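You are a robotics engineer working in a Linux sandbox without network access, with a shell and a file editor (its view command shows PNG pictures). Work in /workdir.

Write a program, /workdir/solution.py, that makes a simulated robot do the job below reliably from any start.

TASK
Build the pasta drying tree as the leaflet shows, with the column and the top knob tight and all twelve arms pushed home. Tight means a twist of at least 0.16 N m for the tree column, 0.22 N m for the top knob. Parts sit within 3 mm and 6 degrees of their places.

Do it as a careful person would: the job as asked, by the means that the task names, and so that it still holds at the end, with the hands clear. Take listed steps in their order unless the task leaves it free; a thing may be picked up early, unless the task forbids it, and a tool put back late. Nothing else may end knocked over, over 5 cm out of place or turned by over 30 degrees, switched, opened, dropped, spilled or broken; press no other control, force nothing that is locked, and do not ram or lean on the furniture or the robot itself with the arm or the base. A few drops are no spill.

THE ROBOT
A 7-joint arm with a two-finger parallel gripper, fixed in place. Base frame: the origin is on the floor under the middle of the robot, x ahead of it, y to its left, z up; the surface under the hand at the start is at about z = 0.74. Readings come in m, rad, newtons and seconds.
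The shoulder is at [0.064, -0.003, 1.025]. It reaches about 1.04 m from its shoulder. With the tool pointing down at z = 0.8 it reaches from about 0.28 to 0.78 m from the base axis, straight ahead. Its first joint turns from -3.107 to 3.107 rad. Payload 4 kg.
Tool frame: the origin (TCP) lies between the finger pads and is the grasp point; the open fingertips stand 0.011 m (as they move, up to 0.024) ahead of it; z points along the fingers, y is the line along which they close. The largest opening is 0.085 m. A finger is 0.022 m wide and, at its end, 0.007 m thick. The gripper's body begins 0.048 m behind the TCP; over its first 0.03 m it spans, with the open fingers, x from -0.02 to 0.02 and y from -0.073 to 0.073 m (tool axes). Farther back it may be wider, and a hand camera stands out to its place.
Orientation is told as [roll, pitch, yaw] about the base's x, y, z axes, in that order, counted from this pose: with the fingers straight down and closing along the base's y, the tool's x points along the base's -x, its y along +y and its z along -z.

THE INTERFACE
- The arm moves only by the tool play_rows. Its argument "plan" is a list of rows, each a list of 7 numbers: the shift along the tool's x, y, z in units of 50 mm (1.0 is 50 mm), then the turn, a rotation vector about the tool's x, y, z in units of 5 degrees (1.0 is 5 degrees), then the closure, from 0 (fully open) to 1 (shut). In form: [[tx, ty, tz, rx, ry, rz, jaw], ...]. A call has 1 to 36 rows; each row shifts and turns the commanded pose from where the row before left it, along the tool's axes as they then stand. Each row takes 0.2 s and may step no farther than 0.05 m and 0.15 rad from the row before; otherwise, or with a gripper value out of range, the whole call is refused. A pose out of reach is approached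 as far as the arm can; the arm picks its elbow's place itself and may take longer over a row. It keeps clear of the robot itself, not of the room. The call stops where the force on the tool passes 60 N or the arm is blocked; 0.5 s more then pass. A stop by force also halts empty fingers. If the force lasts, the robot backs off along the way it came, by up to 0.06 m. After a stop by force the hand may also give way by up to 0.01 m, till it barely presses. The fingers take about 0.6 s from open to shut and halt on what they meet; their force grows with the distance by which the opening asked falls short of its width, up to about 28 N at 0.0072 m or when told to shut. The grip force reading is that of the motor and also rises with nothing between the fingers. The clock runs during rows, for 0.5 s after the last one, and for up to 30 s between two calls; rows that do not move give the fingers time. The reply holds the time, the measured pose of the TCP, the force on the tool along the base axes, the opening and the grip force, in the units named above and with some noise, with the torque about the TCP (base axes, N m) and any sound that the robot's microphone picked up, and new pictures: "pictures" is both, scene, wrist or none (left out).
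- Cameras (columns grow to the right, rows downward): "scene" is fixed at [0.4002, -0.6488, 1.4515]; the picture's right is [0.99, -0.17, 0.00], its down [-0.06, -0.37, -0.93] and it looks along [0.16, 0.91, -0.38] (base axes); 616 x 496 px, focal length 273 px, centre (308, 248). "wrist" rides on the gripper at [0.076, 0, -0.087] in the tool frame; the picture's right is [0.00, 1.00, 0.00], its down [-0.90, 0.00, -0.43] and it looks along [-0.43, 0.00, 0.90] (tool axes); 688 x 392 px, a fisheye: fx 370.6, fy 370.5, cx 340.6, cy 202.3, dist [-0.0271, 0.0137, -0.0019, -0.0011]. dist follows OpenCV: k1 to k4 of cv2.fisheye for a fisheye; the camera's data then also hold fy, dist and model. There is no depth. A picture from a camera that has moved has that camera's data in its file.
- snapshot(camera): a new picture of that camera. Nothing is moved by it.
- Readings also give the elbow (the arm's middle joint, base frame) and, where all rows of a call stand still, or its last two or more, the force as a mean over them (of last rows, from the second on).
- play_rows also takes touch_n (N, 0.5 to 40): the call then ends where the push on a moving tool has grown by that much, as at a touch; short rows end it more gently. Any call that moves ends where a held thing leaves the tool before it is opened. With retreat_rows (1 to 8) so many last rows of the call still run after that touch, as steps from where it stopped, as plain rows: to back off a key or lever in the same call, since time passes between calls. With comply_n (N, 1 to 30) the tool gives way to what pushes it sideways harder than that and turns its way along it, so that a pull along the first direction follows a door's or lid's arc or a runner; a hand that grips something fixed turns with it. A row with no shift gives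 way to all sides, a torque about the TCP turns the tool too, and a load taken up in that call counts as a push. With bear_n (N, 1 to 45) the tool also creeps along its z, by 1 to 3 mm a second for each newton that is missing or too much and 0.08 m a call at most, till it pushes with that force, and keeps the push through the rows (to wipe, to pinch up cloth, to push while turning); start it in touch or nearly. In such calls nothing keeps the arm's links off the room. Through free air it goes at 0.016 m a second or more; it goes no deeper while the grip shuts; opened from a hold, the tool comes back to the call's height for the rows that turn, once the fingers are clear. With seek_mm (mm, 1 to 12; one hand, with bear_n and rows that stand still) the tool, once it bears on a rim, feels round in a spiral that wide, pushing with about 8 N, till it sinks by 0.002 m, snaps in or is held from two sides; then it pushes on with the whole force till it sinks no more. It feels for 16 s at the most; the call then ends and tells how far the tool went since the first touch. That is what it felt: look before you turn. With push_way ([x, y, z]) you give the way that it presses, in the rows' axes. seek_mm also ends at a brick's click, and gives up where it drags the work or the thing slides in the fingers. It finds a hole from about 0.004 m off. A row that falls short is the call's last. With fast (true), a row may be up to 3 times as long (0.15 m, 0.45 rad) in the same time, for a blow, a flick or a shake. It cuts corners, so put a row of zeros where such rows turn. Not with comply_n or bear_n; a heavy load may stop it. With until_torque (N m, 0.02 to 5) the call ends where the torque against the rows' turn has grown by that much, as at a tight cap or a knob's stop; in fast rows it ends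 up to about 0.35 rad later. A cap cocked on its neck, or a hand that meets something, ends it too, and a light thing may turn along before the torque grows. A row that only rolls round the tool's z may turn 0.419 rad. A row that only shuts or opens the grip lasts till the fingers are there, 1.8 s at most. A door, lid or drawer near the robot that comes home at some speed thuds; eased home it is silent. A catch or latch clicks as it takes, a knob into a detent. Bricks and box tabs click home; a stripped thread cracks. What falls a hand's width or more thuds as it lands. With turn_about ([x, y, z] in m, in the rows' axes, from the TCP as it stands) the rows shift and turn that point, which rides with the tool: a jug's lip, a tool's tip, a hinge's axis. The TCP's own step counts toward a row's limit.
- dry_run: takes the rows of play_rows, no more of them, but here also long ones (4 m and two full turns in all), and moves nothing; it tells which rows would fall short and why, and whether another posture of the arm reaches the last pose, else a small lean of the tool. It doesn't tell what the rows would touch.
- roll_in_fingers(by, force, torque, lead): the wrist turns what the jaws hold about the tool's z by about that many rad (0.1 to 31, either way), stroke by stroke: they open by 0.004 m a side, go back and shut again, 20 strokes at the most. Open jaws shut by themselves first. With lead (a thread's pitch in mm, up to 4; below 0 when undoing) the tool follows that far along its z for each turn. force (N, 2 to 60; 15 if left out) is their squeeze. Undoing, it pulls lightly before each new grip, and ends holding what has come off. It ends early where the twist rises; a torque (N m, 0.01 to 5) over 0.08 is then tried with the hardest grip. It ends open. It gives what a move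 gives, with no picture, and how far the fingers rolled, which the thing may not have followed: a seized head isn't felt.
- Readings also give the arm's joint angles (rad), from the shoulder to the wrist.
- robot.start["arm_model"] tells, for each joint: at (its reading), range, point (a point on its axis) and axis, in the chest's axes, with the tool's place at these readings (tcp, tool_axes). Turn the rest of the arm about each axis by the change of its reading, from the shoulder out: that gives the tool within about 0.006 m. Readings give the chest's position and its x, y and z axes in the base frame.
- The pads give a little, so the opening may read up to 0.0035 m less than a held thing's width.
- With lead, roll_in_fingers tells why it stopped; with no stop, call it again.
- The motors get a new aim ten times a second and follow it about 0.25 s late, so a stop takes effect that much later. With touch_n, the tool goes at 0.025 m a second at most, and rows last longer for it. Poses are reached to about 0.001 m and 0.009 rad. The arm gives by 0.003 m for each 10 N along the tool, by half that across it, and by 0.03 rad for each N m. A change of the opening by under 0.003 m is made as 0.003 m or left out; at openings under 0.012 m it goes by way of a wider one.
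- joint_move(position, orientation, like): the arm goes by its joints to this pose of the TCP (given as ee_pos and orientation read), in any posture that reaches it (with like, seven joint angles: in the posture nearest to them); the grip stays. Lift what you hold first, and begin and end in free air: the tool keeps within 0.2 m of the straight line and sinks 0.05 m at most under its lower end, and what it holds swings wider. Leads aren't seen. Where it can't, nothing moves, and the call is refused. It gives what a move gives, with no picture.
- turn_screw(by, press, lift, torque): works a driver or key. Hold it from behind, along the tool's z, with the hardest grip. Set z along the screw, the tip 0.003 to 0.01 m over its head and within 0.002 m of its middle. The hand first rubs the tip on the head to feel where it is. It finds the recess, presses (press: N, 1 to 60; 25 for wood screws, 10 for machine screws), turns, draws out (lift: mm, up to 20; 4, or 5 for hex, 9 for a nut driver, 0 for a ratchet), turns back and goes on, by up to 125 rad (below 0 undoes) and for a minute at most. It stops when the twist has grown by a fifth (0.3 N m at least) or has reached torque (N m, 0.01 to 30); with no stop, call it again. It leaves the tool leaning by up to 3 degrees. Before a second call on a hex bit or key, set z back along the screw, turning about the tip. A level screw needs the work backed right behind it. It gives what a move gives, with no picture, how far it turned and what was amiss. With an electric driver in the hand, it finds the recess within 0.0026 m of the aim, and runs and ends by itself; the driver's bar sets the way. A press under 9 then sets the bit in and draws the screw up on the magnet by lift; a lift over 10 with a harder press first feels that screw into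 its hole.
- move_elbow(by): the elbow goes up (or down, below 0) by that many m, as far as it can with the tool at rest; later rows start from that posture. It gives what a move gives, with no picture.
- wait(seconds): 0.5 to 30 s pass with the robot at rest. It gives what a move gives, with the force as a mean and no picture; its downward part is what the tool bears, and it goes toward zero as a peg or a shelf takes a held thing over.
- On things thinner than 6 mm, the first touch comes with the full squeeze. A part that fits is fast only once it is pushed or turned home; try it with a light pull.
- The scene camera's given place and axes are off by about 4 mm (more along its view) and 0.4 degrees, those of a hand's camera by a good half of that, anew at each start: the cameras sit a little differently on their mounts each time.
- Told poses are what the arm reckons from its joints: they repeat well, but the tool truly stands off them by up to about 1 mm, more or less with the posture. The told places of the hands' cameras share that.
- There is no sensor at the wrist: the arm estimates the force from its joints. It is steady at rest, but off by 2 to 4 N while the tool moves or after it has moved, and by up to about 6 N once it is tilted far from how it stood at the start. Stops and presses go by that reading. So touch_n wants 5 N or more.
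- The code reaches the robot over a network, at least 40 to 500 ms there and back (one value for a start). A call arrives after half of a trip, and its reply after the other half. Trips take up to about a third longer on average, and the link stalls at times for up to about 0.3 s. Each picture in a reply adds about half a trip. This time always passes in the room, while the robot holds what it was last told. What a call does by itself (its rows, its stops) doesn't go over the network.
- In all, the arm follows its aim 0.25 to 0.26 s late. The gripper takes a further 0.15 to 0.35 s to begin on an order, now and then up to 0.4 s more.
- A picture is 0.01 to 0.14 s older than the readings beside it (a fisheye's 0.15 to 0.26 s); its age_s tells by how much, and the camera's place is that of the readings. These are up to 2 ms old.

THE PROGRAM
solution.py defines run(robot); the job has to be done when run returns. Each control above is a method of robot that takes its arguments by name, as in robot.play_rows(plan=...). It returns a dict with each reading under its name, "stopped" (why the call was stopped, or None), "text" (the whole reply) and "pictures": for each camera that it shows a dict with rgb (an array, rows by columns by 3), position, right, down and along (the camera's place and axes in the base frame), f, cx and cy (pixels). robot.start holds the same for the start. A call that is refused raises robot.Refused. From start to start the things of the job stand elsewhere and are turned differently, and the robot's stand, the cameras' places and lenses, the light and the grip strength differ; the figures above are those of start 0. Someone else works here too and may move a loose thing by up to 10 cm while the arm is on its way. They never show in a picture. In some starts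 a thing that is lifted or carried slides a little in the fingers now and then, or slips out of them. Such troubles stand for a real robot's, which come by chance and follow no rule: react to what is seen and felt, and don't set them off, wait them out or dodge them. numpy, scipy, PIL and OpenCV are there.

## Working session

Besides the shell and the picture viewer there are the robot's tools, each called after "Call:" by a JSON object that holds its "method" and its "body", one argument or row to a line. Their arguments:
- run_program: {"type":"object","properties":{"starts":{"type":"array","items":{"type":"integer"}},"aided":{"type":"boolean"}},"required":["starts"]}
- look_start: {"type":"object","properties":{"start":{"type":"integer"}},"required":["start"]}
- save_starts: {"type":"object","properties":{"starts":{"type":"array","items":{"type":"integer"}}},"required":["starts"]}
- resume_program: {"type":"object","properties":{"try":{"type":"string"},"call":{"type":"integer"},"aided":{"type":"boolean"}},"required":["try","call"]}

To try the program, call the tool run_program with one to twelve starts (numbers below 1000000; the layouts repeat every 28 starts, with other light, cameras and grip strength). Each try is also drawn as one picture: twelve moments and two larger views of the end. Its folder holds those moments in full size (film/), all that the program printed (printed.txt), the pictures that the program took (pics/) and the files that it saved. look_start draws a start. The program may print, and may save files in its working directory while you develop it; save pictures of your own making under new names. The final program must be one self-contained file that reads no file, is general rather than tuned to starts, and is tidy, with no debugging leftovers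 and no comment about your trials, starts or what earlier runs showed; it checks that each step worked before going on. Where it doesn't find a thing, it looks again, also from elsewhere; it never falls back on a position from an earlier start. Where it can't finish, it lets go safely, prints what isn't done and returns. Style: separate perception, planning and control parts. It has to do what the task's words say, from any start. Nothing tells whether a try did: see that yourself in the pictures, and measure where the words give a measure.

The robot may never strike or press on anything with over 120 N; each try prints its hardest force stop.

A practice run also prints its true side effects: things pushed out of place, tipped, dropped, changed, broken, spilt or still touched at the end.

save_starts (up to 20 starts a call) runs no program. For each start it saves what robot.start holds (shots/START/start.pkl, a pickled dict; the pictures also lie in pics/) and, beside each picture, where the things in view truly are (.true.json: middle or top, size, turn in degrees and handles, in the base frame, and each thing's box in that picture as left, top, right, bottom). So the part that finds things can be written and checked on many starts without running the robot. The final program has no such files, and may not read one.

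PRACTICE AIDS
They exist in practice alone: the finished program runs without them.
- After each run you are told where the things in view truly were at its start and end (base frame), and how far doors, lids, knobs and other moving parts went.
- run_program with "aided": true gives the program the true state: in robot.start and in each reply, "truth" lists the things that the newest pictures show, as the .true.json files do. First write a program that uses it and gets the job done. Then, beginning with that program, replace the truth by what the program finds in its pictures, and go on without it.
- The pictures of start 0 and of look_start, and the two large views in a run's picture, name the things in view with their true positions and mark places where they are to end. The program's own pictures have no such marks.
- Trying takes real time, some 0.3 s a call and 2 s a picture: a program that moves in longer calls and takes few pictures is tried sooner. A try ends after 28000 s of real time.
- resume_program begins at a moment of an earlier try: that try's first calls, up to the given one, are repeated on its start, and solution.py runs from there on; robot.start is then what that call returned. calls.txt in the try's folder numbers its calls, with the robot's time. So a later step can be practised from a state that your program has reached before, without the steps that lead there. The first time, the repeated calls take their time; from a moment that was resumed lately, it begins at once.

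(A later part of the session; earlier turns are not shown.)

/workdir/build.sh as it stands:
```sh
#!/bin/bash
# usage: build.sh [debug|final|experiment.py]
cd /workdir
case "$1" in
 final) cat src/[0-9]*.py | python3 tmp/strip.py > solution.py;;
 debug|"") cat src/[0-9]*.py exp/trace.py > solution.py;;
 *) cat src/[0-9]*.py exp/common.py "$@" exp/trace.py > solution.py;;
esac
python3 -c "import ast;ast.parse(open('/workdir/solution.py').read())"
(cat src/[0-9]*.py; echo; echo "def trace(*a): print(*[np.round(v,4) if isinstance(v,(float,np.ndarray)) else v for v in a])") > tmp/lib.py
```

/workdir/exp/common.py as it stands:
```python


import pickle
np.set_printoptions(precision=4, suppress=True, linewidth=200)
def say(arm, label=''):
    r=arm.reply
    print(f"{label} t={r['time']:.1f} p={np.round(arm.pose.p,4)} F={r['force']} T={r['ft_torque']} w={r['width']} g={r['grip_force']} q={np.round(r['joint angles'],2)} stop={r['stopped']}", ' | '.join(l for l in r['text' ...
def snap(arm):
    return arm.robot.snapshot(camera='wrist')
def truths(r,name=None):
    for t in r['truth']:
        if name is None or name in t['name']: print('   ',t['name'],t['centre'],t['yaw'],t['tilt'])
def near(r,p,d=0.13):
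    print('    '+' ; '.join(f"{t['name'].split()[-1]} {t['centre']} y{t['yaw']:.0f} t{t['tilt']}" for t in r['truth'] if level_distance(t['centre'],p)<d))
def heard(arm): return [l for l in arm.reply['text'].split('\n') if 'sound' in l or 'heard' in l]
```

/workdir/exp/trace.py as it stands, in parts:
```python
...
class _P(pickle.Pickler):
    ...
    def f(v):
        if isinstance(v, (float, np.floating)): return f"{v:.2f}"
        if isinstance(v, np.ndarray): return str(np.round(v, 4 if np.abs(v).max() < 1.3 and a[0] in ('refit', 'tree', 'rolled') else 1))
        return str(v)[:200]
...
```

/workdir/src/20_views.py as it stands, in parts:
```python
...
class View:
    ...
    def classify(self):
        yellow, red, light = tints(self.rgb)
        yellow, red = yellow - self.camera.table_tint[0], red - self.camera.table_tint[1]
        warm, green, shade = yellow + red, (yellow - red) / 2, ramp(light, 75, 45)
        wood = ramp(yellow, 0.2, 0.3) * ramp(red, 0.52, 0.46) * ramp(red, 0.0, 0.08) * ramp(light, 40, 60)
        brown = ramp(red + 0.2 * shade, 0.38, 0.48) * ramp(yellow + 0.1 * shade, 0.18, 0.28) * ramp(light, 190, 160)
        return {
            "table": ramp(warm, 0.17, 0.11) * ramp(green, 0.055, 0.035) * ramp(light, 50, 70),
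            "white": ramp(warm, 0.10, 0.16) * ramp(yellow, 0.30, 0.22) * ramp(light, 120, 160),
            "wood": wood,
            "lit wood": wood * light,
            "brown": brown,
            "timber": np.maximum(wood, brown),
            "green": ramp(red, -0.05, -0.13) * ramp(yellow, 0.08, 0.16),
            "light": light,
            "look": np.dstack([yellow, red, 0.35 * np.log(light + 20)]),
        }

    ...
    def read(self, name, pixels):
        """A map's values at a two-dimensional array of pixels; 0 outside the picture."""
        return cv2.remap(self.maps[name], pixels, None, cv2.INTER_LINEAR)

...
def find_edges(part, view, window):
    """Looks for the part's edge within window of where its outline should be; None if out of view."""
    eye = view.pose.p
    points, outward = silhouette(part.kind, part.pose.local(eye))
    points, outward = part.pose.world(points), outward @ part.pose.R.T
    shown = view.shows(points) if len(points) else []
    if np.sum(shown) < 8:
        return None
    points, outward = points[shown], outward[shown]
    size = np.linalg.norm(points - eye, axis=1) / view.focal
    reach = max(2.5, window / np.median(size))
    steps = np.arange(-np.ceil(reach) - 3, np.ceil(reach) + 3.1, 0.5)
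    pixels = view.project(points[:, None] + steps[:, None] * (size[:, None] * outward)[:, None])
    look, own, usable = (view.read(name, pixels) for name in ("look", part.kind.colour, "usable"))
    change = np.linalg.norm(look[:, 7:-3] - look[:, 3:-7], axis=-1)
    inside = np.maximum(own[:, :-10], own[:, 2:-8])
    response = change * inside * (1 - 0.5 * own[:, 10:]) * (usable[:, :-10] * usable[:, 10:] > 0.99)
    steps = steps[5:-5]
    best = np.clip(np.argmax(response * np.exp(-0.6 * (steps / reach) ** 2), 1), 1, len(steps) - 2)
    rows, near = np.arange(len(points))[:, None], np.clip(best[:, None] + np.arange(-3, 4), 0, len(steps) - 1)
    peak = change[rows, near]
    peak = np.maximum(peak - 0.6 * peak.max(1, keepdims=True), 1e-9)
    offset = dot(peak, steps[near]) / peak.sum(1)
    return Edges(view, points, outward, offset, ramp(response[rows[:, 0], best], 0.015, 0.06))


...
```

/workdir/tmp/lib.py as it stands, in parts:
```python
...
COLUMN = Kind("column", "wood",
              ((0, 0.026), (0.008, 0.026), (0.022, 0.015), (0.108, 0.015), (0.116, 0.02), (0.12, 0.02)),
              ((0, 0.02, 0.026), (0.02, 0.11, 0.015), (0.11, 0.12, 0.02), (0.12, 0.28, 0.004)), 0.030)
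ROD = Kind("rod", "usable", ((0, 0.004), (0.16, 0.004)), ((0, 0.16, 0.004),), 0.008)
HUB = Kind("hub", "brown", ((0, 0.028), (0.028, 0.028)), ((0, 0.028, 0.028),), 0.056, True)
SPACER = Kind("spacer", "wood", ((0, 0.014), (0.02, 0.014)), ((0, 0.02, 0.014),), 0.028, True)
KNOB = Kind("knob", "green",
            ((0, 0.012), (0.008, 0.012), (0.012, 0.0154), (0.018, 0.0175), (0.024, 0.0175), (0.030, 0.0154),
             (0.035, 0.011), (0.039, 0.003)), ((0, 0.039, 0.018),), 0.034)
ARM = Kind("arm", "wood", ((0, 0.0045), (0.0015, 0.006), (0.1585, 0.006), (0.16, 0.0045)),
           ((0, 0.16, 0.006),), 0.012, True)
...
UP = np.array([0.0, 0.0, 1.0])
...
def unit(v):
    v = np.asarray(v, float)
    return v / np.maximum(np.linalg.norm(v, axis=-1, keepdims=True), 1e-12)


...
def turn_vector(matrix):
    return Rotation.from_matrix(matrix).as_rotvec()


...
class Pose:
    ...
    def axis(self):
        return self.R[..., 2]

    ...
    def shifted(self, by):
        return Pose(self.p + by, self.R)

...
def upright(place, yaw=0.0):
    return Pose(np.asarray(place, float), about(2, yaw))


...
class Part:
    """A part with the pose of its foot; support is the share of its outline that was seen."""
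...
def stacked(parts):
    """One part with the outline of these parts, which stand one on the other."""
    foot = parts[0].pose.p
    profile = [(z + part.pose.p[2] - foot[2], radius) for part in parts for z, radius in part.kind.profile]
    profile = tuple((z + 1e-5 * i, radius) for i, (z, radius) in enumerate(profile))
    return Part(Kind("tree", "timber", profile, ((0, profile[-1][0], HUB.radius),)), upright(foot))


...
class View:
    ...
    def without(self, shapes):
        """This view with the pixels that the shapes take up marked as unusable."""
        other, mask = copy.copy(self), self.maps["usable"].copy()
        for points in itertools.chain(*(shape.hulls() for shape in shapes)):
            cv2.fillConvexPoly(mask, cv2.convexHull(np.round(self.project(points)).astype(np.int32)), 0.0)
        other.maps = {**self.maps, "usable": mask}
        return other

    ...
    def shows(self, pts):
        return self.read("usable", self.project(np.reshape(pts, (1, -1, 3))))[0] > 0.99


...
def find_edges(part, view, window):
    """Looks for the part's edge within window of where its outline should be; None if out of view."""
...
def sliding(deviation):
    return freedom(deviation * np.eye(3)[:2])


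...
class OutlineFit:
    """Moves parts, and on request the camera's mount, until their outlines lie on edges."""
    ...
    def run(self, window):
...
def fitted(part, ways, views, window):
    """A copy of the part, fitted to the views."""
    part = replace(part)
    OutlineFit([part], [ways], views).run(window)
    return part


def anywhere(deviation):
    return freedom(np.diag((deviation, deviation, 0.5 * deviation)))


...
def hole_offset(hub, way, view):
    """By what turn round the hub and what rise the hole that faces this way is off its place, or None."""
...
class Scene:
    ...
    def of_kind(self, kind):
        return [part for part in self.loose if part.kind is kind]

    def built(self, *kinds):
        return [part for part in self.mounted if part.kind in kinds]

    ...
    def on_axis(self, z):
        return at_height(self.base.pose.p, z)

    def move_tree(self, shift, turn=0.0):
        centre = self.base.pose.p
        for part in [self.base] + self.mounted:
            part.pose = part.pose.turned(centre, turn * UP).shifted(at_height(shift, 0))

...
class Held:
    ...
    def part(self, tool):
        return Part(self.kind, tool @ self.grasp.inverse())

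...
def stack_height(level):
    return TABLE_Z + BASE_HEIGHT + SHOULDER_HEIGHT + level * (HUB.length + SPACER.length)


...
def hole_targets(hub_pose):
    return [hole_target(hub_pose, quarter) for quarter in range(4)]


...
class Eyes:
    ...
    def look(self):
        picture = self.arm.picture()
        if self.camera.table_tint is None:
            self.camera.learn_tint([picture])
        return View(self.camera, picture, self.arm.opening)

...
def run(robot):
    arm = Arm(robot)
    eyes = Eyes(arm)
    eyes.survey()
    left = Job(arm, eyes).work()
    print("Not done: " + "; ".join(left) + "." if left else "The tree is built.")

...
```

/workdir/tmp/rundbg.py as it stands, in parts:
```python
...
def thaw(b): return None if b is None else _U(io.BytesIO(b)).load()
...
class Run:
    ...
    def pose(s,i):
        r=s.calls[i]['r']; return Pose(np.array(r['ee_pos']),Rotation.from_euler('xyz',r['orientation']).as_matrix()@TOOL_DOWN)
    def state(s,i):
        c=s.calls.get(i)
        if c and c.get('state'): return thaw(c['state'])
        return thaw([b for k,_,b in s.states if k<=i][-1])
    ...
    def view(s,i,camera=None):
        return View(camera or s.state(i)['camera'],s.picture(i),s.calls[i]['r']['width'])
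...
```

```bash
cd /workdir && cat > tmp/t_cal3.py <<'EOF'
import sys,time; sys.path.insert(0,'/workdir/tmp')
from rundbg import *
lib.trace=lambda *a:None
sil=lib.silhouette
def setup(k):
    def s(kind,eye):
        p,o=sil(kind,eye); return p*(k,k,1),o
    lib.silhouette=s
for name in sys.argv[1:]:
  r=Run(name); n0=r.states[0][0]
  for k in (1,0.996,0.992):
    setup(k)
    st=thaw(r.states[0][2]); cam,sc=st['camera'],st['scene']
    views=[r.view(i,cam) for i in r.pics if i<=n0]
    parts=[sc.base]+sc.of_kind(HUB)+sc.of_kind(SPACER)
    cam.mount=upright(np.zeros(3))
    fit=OutlineFit(parts,[sliding(.01)]*len(parts),views,True); fit.run(.012); fit.run(.004)
    rises=[];algs=[];grz=[]
    for i in r.pics:
        s2=r.state(i) if i>n0 else None
        if not s2 or len(s2['scene'].built(HUB))<1 or s2['held'] or s2['scene'].built(ARM): continue
        c2=s2['scene']; v=r.view(i,cam); h=c2.built(HUB)[-1]
        if np.linalg.norm(v.pose.p-h.middle)>.27 or not v.shows(h.middle)[0]: continue
        c2.move_tree(sc.base.middle-c2.base.middle)
        tree=stacked(c2.built(COLUMN,HUB,SPACER)); f=fitted(tree,anywhere(.003),[v],.006); sight=unit(tree.middle-v.pose.p)
        algs.append((f.pose.p-tree.pose.p)@sight)
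        way=max((x.pose.axis for x in hole_targets(h.pose)),key=lambda w:w@(v.pose.p-h.middle)); o=hole_offset(h,way,v)
        if o: rises.append(o[1])
    print(name,k,(cam.mount.p*1e3).round(1),np.degrees(turn_vector(cam.mount.R)).round(2),'swell',(fit.moved[fit.swell:]*.5).round(1),'alg %.1f %.1f rise %.1f %.1f'%(np.mean(algs)*1e3,np.std(algs)*1e3,np.mean(rises)*1e3,np.std(rises)*1e3))
EOF
python3 tmp/t_cal3.py 041_start0 041_start1 041_start2 041_start3
```

```text
041_start0 1 [ 0.1 -1.5  7.2] [-0.17 -0.05  0.28] swell [ 0.6 -1.1 -1.2 -1.   0.  -0.  -0.4] alg 1.9 0.6 rise 0.2 0.3
041_start0 0.996 [ 0.1 -1.6  7.4] [-0.18 -0.05  0.28] swell [ 0.8 -1.1 -1.1 -0.9  0.1 -0.  -0.4] alg 1.8 0.6 rise 0.2 0.3
041_start0 0.992 [ 0.1 -1.6  7.5] [-0.18 -0.05  0.28] swell [ 1.1 -1.  -1.  -0.8  0.1  0.  -0.4] alg 1.7 0.6 rise 0.1 0.3
041_start1 1 [ 0.6  0.2 -1.9] [ 0.05  0.1  -0.11] swell [ 0.2 -0.9 -0.9 -0.9 -0.1 -0.3 -0.1] alg 2.6 0.8 rise 0.9 0.7
041_start1 0.996 [ 0.5  0.1 -1.7] [ 0.03  0.11 -0.12] swell [ 0.5 -0.9 -0.9 -0.8 -0.  -0.3 -0.1] alg 2.5 0.8 rise 0.8 0.7
041_start1 0.992 [ 0.5 -0.1 -1.6] [ 0.01  0.12 -0.12] swell [ 0.8 -0.8 -0.8 -0.8  0.  -0.2 -0.1] alg 2.4 0.9 rise 0.7 0.7
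041_start2 1 [-0.9 -1.5  2.9] [0.02 0.04 0.09] swell [ 0.2 -1.  -1.  -1.  -0.2 -0.1  0.1] alg 2.4 0.9 rise 1.8 0.4
041_start2 0.996 [-1.  -1.5  3. ] [0.01 0.05 0.09] swell [ 0.5 -0.9 -1.  -1.  -0.2 -0.1  0.1] alg 2.3 0.9 rise 1.7 0.4
041_start2 0.992 [-1.  -1.6  3.2] [-0.01  0.06  0.09] swell [ 0.8 -0.9 -0.9 -0.9 -0.1 -0.   0.2] alg 2.1 0.9 rise 1.7 0.4
041_start3 1 [-1.1  2.2  3.9] [0.04 0.24 0.09] swell [ 0.2 -0.8 -0.9 -0.9 -0.3  0.1 -0.1] alg 1.9 0.6 rise 1.5 0.3
041_start3 0.996 [-1.1  2.   4.1] [0.   0.24 0.08] swell [ 0.5 -0.8 -0.8 -0.8 -0.3  0.1 -0. ] alg 1.8 0.6 rise 1.4 0.3
041_start3 0.992 [-1.1  1.7  4.4] [-0.03  0.25  0.07] swell [ 0.8 -0.7 -0.8 -0.8 -0.2  0.1  0. ] alg 1.6 0.5 rise 1.2 0.3
```

```bash
cd /workdir && python3 - <<'EOF'
s=open('src/20_views.py').read()
s=s.replace('''    look, own, usable = (view.read(name, pixels) for name in ("look", part.kind.colour, "usable"))
    change = np.linalg.norm(look[:, 7:-3] - look[:, 3:-7], axis=-1)
''','''    look, rgb, own, usable = (view.read(name, pixels) for name in ("look", "rgb", part.kind.colour, "usable"))
    change, slope = (np.linalg.norm(values[:, 7:-3] - values[:, 3:-7], axis=-1) for values in (look, rgb))
''')
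s=s.replace('''np.clip(best[:, None] + np.arange(-3, 4), 0, len(steps) - 1)
    peak = change[rows, near]''','''np.clip(best[:, None] + np.arange(-4, 5), 0, len(steps) - 1)
    peak = slope[rows, near]''')
s=s.replace('''            "light": light,
''','''            "light": light,
            "rgb": self.rgb,
''')
open('src/20_views.py','w').write(s)
EOF
./build.sh; sed -i 's/for k in (1,0.996,0.992)/for k in (1,)/' tmp/t_cal3.py; python3 tmp/t_cal3.py 041_start0 041_start1 041_start2 041_start3; cat tmp/t_scene.py
```

```text
041_start0 1 [ 0.1 -1.4  6.9] [-0.18 -0.04  0.31] swell [ 0.  -0.4 -0.4 -0.3 -0.2 -0.3 -0.3] alg 0.9 0.5 rise 0.3 0.4
041_start1 1 [ 0.6  0.1 -2.1] [ 0.02  0.1  -0.11] swell [-0.1 -0.4 -0.3 -0.3 -0.3 -0.3 -0.3] alg 1.8 0.7 rise 0.9 0.7
041_start2 1 [-0.8 -1.6  2.4] [-0.03  0.02  0.08] swell [-0.1 -0.4 -0.4 -0.4 -0.3 -0.4 -0.4] alg 1.6 0.4 rise 1.8 0.5
041_start3 1 [-0.9  2.1  3.7] [-0.    0.2   0.09] swell [-0.2 -0.3 -0.3 -0.4 -0.4 -0.3 -0.3] alg 1.1 0.4 rise 1.5 0.4
import sys,time,types; sys.path.insert(0,'/workdir/tmp')
from dbg import *
import pickle
SH=np.array([0.06,0,1.025])
def pic(views,sc,parts,th=()):
    area=Box(sc.table.pose,sc.table.half+0.02); top=TopView(views,area,0.002)
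    for v in views:
        for i,n in enumerate('rgb'): v.maps[n]=v.rgb[...,i].copy()
    im=np.dstack([top.layer(n,0.75,0.15) for n in 'bgr']).astype(np.uint8).copy()
    def px(p): return tuple(np.round((area.pose.local(p)[:2]+area.half[:2])/0.002).astype(int))
    def box(b,col,c):
        q=[px(b.pose.world(np.array(k)*b.half)) for k in c]; cv2.polylines(im,[np.array(q)],True,col,1)
    flat=[(1,1,0),(1,-1,0),(-1,-1,0),(-1,1,0)]
    box(sc.table,(0,0,255),flat)
    for r in sc.racks: box(r,(0,0,255),flat)
    if sc.leaflet: box(sc.leaflet,(0,0,255),[(0,1,1),(0,1,-1),(0,-1,-1),(0,-1,1)])
    for p in parts:
        if p.kind is ARM: cv2.line(im,px(p.pose.p),px(p.reversed().p),(200,0,200),1)
        else: cv2.circle(im,px(p.pose.p),int(p.kind.radius/0.002)+3,dict(base=(0,0,0),hub=(0,255,255),spacer=(255,0,0),knob=(0,255,0),column=(0,0,255))[p.kind.name],2)
    return np.ascontiguousarray(im[::-1])
def load(s):
    if glob.glob(f'/workdir/runs/0[34][90]_start{s}/survey.pkl'):
        cam,vs,th,d=cal(s); vs=[v for v in vs if v.tag=='sweep']
    else: vs,th,d=svs(s)
    return vs,th
def prepared(s):
    vs,th=load(s)
    tb=find_table(vs,SH); lf=find_leaflet(vs,tb); sc=Scene(SH,tb,lf,find_racks([v.without([lf]) for v in vs],tb))
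    f=Finder(vs,sc); parts=f.standing(BASE)[:1]+f.standing(HUB)[:3]
    OutlineFit(parts,[sliding(0.01)]*len(parts),vs,True).run(0.008)
    return vs,th,sc
if __name__=='__main__':
  ims=[]
  for s in eval(sys.argv[1]):
    t0=time.time(); vs,th,sc=prepared(s)
    t1=time.time(); f=Finder(vs,sc); parts=[]; txt=''
    for k in (BASE,COLUMN,HUB,SPACER,KNOB,ARM):
        ps=f.arms() if k is ARM else f.standing(k); parts+=ps
        txt+=f" {k.name[0]}{len(ps)}:"+','.join(f'{p.support*100:.0f}' for p in (ps if k is not ARM else ps[9:]))
    err=[]
    for t in th:
        c=[p for p in parts if p.kind.name==t['name'].split()[-1]]
        e=min([p.middle-t['centre'] for p in c],key=np.linalg.norm,default=np.ones(3))
        if np.linalg.norm(e)>0.008: txt+=f"\n     MISS {t['name']} {t['centre']} {np.round(e*1e3)}"
        else: err.append(e)
    print(s,f"{t1-t0:.0f}s {time.time()-t1:.0f}s",'racks',len(sc.racks),len(th),np.round(np.std(err,0)*1e3,1),txt)
    ims.append(pic(vs,sc,parts))
    pickle.dump((sc,parts),open(f'/workdir/tmp/scene{s}.pkl','wb'))
  mont(ims,7,'/workdir/tmp/a.png',0.75 if len(ims)>5 else 1)
```

```bash
cd /workdir && grep -h -E "rolled|tighten " runs/040_start0/trace.txt runs/041_start[013]/trace.txt | cut -c1-150 | awk '{print}' | grep -v "tighten 1.3" | head -70
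```

```text
[46 176s] rolled ['fingers rolled: 12.008', 'strokes: 7'] [0.438  0.2912 1.0363]
[47 235s] rolled ['fingers rolled: 12.008', 'strokes: 6'] [0.4386 0.2908 1.0352]
[48 278s] rolled ['fingers rolled: 7.976', 'strokes: 4'] [0.4387 0.2916 1.0354]
[50 294s] rolled ['fingers rolled: 0.995', 'strokes: 1'] [0.4383 0.2907 1.0353]
[57 311s] tighten 0.32 stopped in row 9: the torque grew by the amount asked; the commanded pose is now the measured one [-0.2, -0.01, -0.22] [-1.   0
[61 318s] tighten 0.08 stopped in row 3: the torque grew by the amount asked; the commanded pose is now the measured one [-0.14, -0.04, -0.09] [-1.4  
[232 770s] rolled ['fingers rolled: 12.008', 'strokes: 5'] [0.4383 0.2913 1.0665]
[233 830s] rolled ['fingers rolled: 12.008', 'strokes: 5'] [0.4383 0.2916 1.0647]
[234 892s] rolled ['fingers rolled: 12.008', 'strokes: 6'] [0.4387 0.2919 1.0629]
[235 910s] rolled ['fingers rolled: 1.588', 'strokes: 3', 'stopped: the twist at the wrist rose to the torque asked for'] [0.4391 0.2914 1.0628]
[242 927s] tighten 0.66 stopped in row 18: the torque grew by the amount asked; the commanded pose is now the measured one [-0.16, 0.14, -0.04] [ 0.5 
[246 934s] tighten 0.12 stopped in row 5: the torque grew by the amount asked; the commanded pose is now the measured one [-0.06, 0.46, -0.05] [ 1.3 -
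[250 940s] tighten 0.13 stopped in row 5: the torque grew by the amount asked; the commanded pose is now the measured one [-0.07, 0.12, -0.14] [0.3 0.
[46 173s] rolled ['fingers rolled: 12.008', 'strokes: 5'] [0.438  0.2912 1.037 ]
[47 232s] rolled ['fingers rolled: 12.008', 'strokes: 6'] [0.4379 0.2911 1.0346]
[48 287s] rolled ['fingers rolled: 7.976', 'strokes: 6'] [0.4374 0.2895 1.0343]
[49 296s] rolled ['fingers rolled: 0.995', 'strokes: 1'] [0.4362 0.2912 1.0344]
[56 312s] tighten 0.36 stopped in row 10: the torque grew by the amount asked; the commanded pose is now the measured one [-0.34, 0.04, -0.02] [-1.   
[60 318s] tighten 0.05 stopped in row 3: the torque grew by the amount asked; the commanded pose is now the measured one [-0.04, -0.05, -0.15] [-1.4 -
[64 324s] tighten 0.03 stopped in row 3: the torque grew by the amount asked; the commanded pose is now the measured one [0.02, -0.06, -0.26] [-1.3 -0
[215 716s] rolled ['fingers rolled: 12.008', 'strokes: 5'] [0.4385 0.2906 1.0658]
[217 779s] rolled ['fingers rolled: 12.008', 'strokes: 5'] [0.4375 0.2906 1.0632]
[219 842s] rolled ['fingers rolled: 12.008', 'strokes: 5'] [0.4377 0.2911 1.0617]
[220 869s] rolled ['fingers rolled: 1.658', 'strokes: 3', 'stopped: the twist at the wrist rose to the torque asked for'] [0.4378 0.2911 1.0612]
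[227 885s] tighten 0.47 stopped in row 13: the torque grew by the amount asked; the commanded pose is now the measured one [-0.15, 0.24, -0.08] [ 1.5 
[231 891s] tighten 0.01 stopped in row 2: the torque grew by the amount asked; the commanded pose is now the measured one [0.17, 0.16, 0.23] [ 0.9 -1.
[235 896s] tighten 0.01 stopped in row 2: the torque grew by the amount asked; the commanded pose is now the measured one [-0.09, 0.13, 0.1] [0.8 0.5 
[72 269s] rolled ['fingers rolled: 12.008', 'strokes: 8'] [0.5708 0.0339 1.036 ]
[73 318s] rolled ['fingers rolled: 12.008', 'strokes: 5'] [0.5705 0.0338 1.034 ]
[75 340s] rolled ['fingers rolled: 0.035', 'strokes: 2', 'stopped: the twist at the wrist rose to the torque asked for'] [0.5706 0.0338 1.0339]
[82 357s] tighten 0.09 stopped in row 4: the torque grew by the amount asked; the commanded pose is now the measured one [-0.02, -0.3, -0.41] [-0.7 -0
[86 365s] tighten 0.28 stopped in row 8: the torque grew by the amount asked; the commanded pose is now the measured one [-0.01, -0.11, -0.26] [1.8 0.
[300 979s] rolled ['fingers rolled: 12.008', 'strokes: 6'] [0.5705 0.034  1.0664]
[301 1042s] rolled ['fingers rolled: 12.008', 'strokes: 6'] [0.5704 0.0339 1.0632]
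[302 1092s] rolled ['fingers rolled: 12.008', 'strokes: 5'] [0.5704 0.0337 1.0615]
[304 1119s] rolled ['fingers rolled: 1.745', 'strokes: 3', 'stopped: the twist at the wrist rose to the torque asked for'] [0.5709 0.0334 1.0615]
[311 1134s] tighten 0.14 stopped in row 5: the torque grew by the amount asked; the commanded pose is now the measured one [0.05, -0.06, -0.16] [0.4 0
[315 1142s] tighten 0.15 stopped in row 5: the torque grew by the amount asked; the commanded pose is now the measured one [0.1, 0.05, -0.07] [0.4 0.4
[45 165s] rolled ['fingers rolled: 12.008', 'strokes: 5'] [0.4237 0.325  1.037 ]
[47 227s] rolled ['fingers rolled: 12.008', 'strokes: 6'] [0.4241 0.3244 1.035 ]
[48 256s] rolled ['fingers rolled: 2.217', 'strokes: 4', 'stopped: the twist at the wrist rose to the torque asked for'] [0.4242 0.3252 1.0346]
[55 272s] tighten 0.48 stopped in row 13: the torque grew by the amount asked; the commanded pose is now the measured one [-0.3, 0.26, 0.16] [-0.6  2.
[59 278s] tighten 0.01 stopped in row 2: the torque grew by the amount asked; the commanded pose is now the measured one [-0.28, 0.26, 0.11] [-0.1  1.
[63 282s] tighten 0.01 stopped in row 2: the torque grew by the amount asked; the commanded pose is now the measured one [-0.23, 0.24, -0.07] [-0.9  0
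[233 638s] rolled ['fingers rolled: 0.035', 'strokes: 2', 'stopped: the twist at the wrist rose to the torque asked for'] [0.4237 0.3222 1.0695]
[288 837s] tighten 1.04 stopped in row 27: the torque grew by the amount asked; the commanded pose is now the measured one [-0.12, -0.1, 0.2] [-0.8  0
[292 846s] tighten 0.33 stopped in row 10: the torque grew by the amount asked; the commanded pose is now the measured one [-0.23, 0.0, -0.06] [-1.1  
[375 1118s] tighten 0.09 stopped in row 4: the torque grew by the amount asked; the commanded pose is now the measured one [0.13, 0.09, -0.27] [-0.1 -
[379 1123s] tighten 0.11 stopped in row 4: the torque grew by the amount asked; the commanded pose is now the measured one [0.2, 0.13, -0.09] [-0.2 -0
```

```bash
cd /workdir && cat > tmp/t_conf.py <<'EOF'
import sys; sys.path.insert(0,'/workdir/tmp')
from rundbg import *
lib.trace=lambda *a:None
for name in sys.argv[1:]:
    r=Run(name); print(name); last=0
    for i in r.pics:
        if i<=r.states[0][0]: continue
        st=r.state(i); sc=st['scene']; v=r.view(i); h=st['held']
        if h and h.kind is COLUMN:
            f=fitted(sc.base,anywhere(.003),[v.without([h.part(r.pose(i))])],.006); g=fitted(replace(sc.base,pose=sc.base.pose.shifted(np.array([.03,.02,0]))),anywhere(.003),[v.without([h.part(r.pose(i))])],.006)
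            print(i,'base at hover %.2f moved %.2f'%(f.support,g.support),((f.pose.p-sc.base.pose.p)*1e3).round(1))
        if h and h.kind in (HUB,SPACER,KNOB):
            rod=Part(ROD,upright(sc.on_axis(stack_height(0)))); w=v.without([h.part(r.pose(i))]+sc.built(HUB,SPACER))
            fs=[fitted(replace(rod,pose=rod.pose.shifted(d*r.pose(i).R[:,1])),anywhere(.003),[w],.006) for d in (0,.025,-.04)]
            e=find_edges(rod,w,0)
            print(i,h.kind.name,'rod',[round(f.support,2) for f in fs],e and len(e.points),((fs[0].pose.p-rod.pose.p)*1e3).round(1),'lean',round(np.arccos(-r.pose(i).axis[2]),2))
        if len(sc.mounted)>last and sc.mounted[-1].kind is not ARM:
            p=sc.mounted[-1]; f=fitted(p,anywhere(.003),[v],.006); g=fitted(replace(p,pose=p.pose.shifted(.048*UP)),anywhere(.003),[v],.006)
            print(i,'    mounted',p.kind.name,'%.2f absent %.2f'%(f.support,g.support),((f.pose.p-p.pose.p)*1e3).round(1))
        last=len(sc.mounted)
EOF
python3 tmp/t_conf.py 041_start0 041_start1 041_start3
```

```text
041_start0
38 base at hover 1.00 moved 0.19 [-0.1  0.9 -0. ]
68     mounted column 0.74 absent 0.19 [ 0.3 -1.3  0.4]
78 hub rod [0.75, 0.13, 0.09] 90 [ 0.1  0.7 -0.4] lean 0.8
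84     mounted hub 0.68 absent 0.00 [ 1.4 -0.8 -0.7]
93 spacer rod [0.71, 0.28, 0.08] 88 [ 0.6 -1.   0.5] lean 0.8
105     mounted spacer 0.91 absent 0.02 [-0.  -0.2 -0.5]
132 hub rod [0.0, 0.0, 0.0] None [0. 0. 0.] lean 0.8
141     mounted hub 0.83 absent 0.08 [-1.   0.1 -0.5]
149 spacer rod [0.84, 0.09, 0.08] 59 [-2.3  2.5  1.6] lean 0.66
161     mounted spacer 0.82 absent 0.00 [ 0.6 -0.5  0.2]
169 hub rod [0.9, 0.1, 0.15] 54 [ 0.5 -0.6 -0.9] lean 0.65
175     mounted hub 0.91 absent 0.11 [ 0.2  1.9 -0.5]
183 spacer rod [0.8, 0.13, 0.15] 25 [-0.  -0.  -0.7] lean 0.65
189     mounted spacer 0.94 absent 0.17 [-0.1  1.  -0.4]
212 knob rod [0.0, 0.07, 0.12] None [0. 0. 0.] lean 0.0
239     mounted knob 1.00 absent 0.00 [ 0.  -0.3 -0.3]
041_start1
43 base at hover 1.00 moved 0.00 [ 0.4 -0.1  0.1]
49     mounted column 0.00 absent 0.00 [0. 0. 0.]
100 hub rod [0.8, 0.22, 0.25] 95 [ 0.7  2.  -1.5] lean 0.8
106     mounted hub 0.54 absent 0.00 [ 0.7 -1.2  0.3]
114 spacer rod [0.78, 0.14, 0.2] 96 [-0.4  1.1 -0.6] lean 0.8
120     mounted spacer 0.84 absent 0.05 [ 1.1 -0.6 -0.3]
151 hub rod [0.78, 0.08, 0.12] 94 [-0.7  1.1 -0.4] lean 0.81
160     mounted hub 0.53 absent 0.00 [ 1.2  1.4 -0.2]
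168 spacer rod [0.93, 0.26, 0.08] 59 [-1.4 -0.8 -0.5] lean 0.65
174     mounted spacer 0.93 absent 0.00 [-0.2  1.4 -0.5]
182 hub rod [0.92, 0.07, 0.0] 54 [ 0.5 -0.3 -0.3] lean 0.65
188     mounted hub 0.90 absent 0.00 [ 0.4  1.  -0.4]
196 spacer rod [0.61, 0.1, 0.04] 27 [-1.1 -2.1 -0.1] lean 0.65
202     mounted spacer 0.94 absent 0.00 [-0.2  2.  -0.1]
291 knob rod [0.0, 0.0, 0.07] None [0. 0. 0.] lean 0.0
319     mounted knob 1.00 absent 0.00 [0.5 0.  0.1]
041_start3
37 base at hover 1.00 moved 0.00 [-0.  -0.2  0.1]
67     mounted column 0.75 absent 0.17 [ 0.2 -0.5  1. ]
78 hub rod [0.93, 0.18, 0.23] 89 [-1.   0.5 -1.2] lean 0.81
84     mounted hub 0.59 absent 0.02 [ 1.4 -1.1 -0.2]
92 spacer rod [0.91, 0.27, 0.15] 86 [-0.6  0.1 -0.6] lean 0.8
98     mounted spacer 0.90 absent 0.08 [ 1.4 -1.9 -0.3]
108 hub rod [0.0, 0.0, 0.0] None [0. 0. 0.] lean 0.8
141     mounted hub 0.79 absent 0.03 [-1.1  0.3 -0.8]
150 spacer rod [0.86, 0.31, 0.05] 58 [-0.  1. -0.] lean 0.66
156     mounted spacer 0.90 absent 0.00 [ 0.1  1.6 -0.1]
164 hub rod [0.84, 0.32, 0.0] 55 [ 0.2 -0.2 -0.3] lean 0.65
170     mounted hub 0.92 absent 0.00 [-0.6  1.6 -0.1]
178 spacer rod [0.85, 0.0, 0.11] 24 [-0.4 -0.3 -0.5] lean 0.65
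185     mounted spacer 0.91 absent 0.00 [-0.9  0.3 -0.2]
230 knob rod [0.0, 0.22, 0.03] None [0. 0. 0.] lean 0.25
322     mounted knob 0.00 absent 0.00 [0. 0. 0.]
```

```bash
cd /workdir && ls -la . src exp tmp | head -150 && wc -l src/*.py && cat build.sh
```

```text
.:
total 140
drwxr-xr-x  9 agent agent   4096 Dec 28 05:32 .
drwxr-xr-x 22 root  root    4096 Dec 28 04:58 ..
-rwxr-xr-x  1 agent agent    492 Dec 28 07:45 build.sh
drwxr-xr-x  2 agent agent   4096 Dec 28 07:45 exp
drwxr-xr-x  2 agent agent   4096 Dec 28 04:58 pics
drwxr-xr-x 63 agent agent   4096 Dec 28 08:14 runs
drwxr-xr-x 16 agent agent   4096 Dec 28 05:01 shots
-rw-r--r--  1 agent agent 102399 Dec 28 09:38 solution.py
drwxr-xr-x  2 agent agent   4096 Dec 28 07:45 src
drwxr-xr-x  3 agent agent   4096 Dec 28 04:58 start0
drwxr-xr-x  3 agent agent   4096 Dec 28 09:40 tmp

exp:
total 104
drwxr-xr-x 2 agent agent 4096 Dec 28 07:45 .
drwxr-xr-x 9 agent agent 4096 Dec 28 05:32 ..
-rw-r--r-- 1 agent agent 2226 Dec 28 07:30 calib.py
-rw-r--r-- 1 agent agent 1107 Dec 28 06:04 common.py
-rw-r--r-- 1 agent agent 1030 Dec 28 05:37 e1.py
-rw-r--r-- 1 agent agent 1695 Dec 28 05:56 e10.py
-rw-r--r-- 1 agent agent  420 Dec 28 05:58 e11.py
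-rw-r--r-- 1 agent agent  307 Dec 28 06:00 e12.py
-rw-r--r-- 1 agent agent 2039 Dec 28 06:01 e13.py
-rw-r--r-- 1 agent agent  990 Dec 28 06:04 e14.py
-rw-r--r-- 1 agent agent 1003 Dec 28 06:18 e15.py
-rw-r--r-- 1 agent agent 1415 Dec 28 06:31 e16.py
-rw-r--r-- 1 agent agent 1254 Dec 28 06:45 e17.py
-rw-r--r-- 1 agent agent 1186 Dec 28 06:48 e18.py
-rw-r--r-- 1 agent agent 1440 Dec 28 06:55 e19.py
-rw-r--r-- 1 agent agent  735 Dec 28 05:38 e2.py
-rw-r--r-- 1 agent agent 2003 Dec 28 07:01 e20.py
-rw-r--r-- 1 agent agent 1178 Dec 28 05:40 e3.py
-rw-r--r-- 1 agent agent  717 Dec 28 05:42 e4.py
-rw-r--r-- 1 agent agent  759 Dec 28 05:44 e5.py
-rw-r--r-- 1 agent agent  930 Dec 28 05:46 e6.py
-rw-r--r-- 1 agent agent  849 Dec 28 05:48 e7.py
-rw-r--r-- 1 agent agent  842 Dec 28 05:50 e8.py
-rw-r--r-- 1 agent agent 2337 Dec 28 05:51 e9.py
-rw-r--r-- 1 agent agent  894 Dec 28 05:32 survey.py
-rw-r--r-- 1 agent agent 2612 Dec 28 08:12 trace.py

src:
total 124
drwxr-xr-x 2 agent agent  4096 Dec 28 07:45 .
drwxr-xr-x 9 agent agent  4096 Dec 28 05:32 ..
-rw-r--r-- 1 agent agent  3185 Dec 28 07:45 00_head.py
-rw-r--r-- 1 agent agent  6940 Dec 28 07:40 10_geometry.py
-rw-r--r-- 1 agent agent 18015 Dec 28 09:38 20_views.py
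-rw-r--r-- 1 agent agent 13560 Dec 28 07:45 30_finding.py
-rw-r--r-- 1 agent agent  9924 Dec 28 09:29 40_planning.py
-rw-r--r-- 1 agent agent 12946 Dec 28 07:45 50_grasps.py
-rw-r--r-- 1 agent agent  5888 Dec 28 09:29 60_control.py
-rw-r--r-- 1 agent agent 10496 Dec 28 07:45 70_looking.py
-rw-r--r-- 1 agent agent 11118 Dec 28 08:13 80_hands.py
-rw-r--r-- 1 agent agent  7715 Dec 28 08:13 90_job.py

tmp:
total 3896
drwxr-xr-x 3 agent agent    4096 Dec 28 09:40 .
drwxr-xr-x 9 agent agent    4096 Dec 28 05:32 ..
-rw-r--r-- 1 agent agent 1217882 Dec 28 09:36 a.png
-rw-r--r-- 1 agent agent 2444880 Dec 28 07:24 b.png
-rw-r--r-- 1 agent agent     431 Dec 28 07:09 data.py
-rw-r--r-- 1 agent agent    2344 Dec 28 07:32 dbg.py
-rw-r--r-- 1 agent agent    2374 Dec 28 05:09 explib.py
-rw-r--r-- 1 agent agent    1357 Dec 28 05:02 geo.py
-rw-r--r-- 1 agent agent   99881 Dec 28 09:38 lib.py
-rw-r--r-- 1 agent agent    1003 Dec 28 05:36 mont.py
-rw-r--r-- 1 agent agent    1302 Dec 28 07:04 mosaic.py
-rw-r--r-- 1 agent agent    1742 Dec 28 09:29 rundbg.py
-rw-r--r-- 1 agent agent    6537 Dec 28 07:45 scene0.pkl
-rw-r--r-- 1 agent agent    6537 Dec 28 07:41 scene1.pkl
-rw-r--r-- 1 agent agent    6537 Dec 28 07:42 scene10.pkl
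-rw-r--r-- 1 agent agent    6537 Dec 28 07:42 scene11.pkl
-rw-r--r-- 1 agent agent    6941 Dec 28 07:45 scene12.pkl
-rw-r--r-- 1 agent agent    6537 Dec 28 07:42 scene13.pkl
-rw-r--r-- 1 agent agent    6537 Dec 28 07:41 scene2.pkl
-rw-r--r-- 1 agent agent    6537 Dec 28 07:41 scene3.pkl
-rw-r--r-- 1 agent agent    6537 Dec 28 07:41 scene4.pkl
-rw-r--r-- 1 agent agent    6537 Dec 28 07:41 scene5.pkl
-rw-r--r-- 1 agent agent    6537 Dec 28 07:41 scene6.pkl
-rw-r--r-- 1 agent agent    6537 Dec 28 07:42 scene7.pkl
-rw-r--r-- 1 agent agent    6537 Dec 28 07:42 scene8.pkl
-rw-r--r-- 1 agent agent    6537 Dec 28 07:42 scene9.pkl
drwxr-xr-x 2 agent agent    4096 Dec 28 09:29 src_041
-rw-r--r-- 1 agent agent    2010 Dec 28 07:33 t_cal.py
-rw-r--r-- 1 agent agent     955 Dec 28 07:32 t_cal2.py
-rw-r--r-- 1 agent agent    1559 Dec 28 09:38 t_cal3.py
-rw-r--r-- 1 agent agent    1509 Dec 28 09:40 t_conf.py
-rw-r--r-- 1 agent agent     601 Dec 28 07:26 t_feas.py
-rw-r--r-- 1 agent agent    1007 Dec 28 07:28 t_feas2.py
-rw-r--r-- 1 agent agent    1072 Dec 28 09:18 t_held.py
-rw-r--r-- 1 agent agent    1612 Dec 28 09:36 t_held2.py
-rw-r--r-- 1 agent agent     572 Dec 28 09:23 t_holes.py
-rw-r--r-- 1 agent agent    1668 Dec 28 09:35 t_holes2.py
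-rw-r--r-- 1 agent agent     604 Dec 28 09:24 t_ins.py
-rw-r--r-- 1 agent agent    1402 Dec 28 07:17 t_prof.py
-rw-r--r-- 1 agent agent    2601 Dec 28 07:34 t_scene.py
-rw-r--r-- 1 agent agent    1607 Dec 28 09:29 t_stuck.py
-rw-r--r-- 1 agent agent    1921 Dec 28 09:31 t_vis.py
-rw-r--r-- 1 agent agent    1054 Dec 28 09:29 t_w.py
   83 src/00_head.py
  221 src/10_geometry.py
  351 src/20_views.py
  261 src/30_finding.py
  200 src/40_planning.py
  251 src/50_grasps.py
  128 src/60_control.py
  189 src/70_looking.py
  218 src/80_hands.py
  170 src/90_job.py
 2072 total
#!/bin/bash
# usage: build.sh [debug|final|experiment.py]
cd /workdir
case "$1" in
 final) cat src/[0-9]*.py | python3 tmp/strip.py > solution.py;;
 debug|"") cat src/[0-9]*.py exp/trace.py > solution.py;;
 *) cat src/[0-9]*.py exp/common.py "$@" exp/trace.py > solution.py;;
esac
python3 -c "import ast;ast.parse(open('/workdir/solution.py').read())"
(cat src/[0-9]*.py; echo; echo "def trace(*a): print(*[np.round(v,4) if isinstance(v,(float,np.ndarray)) else v for v in a])") > tmp/lib.py
```

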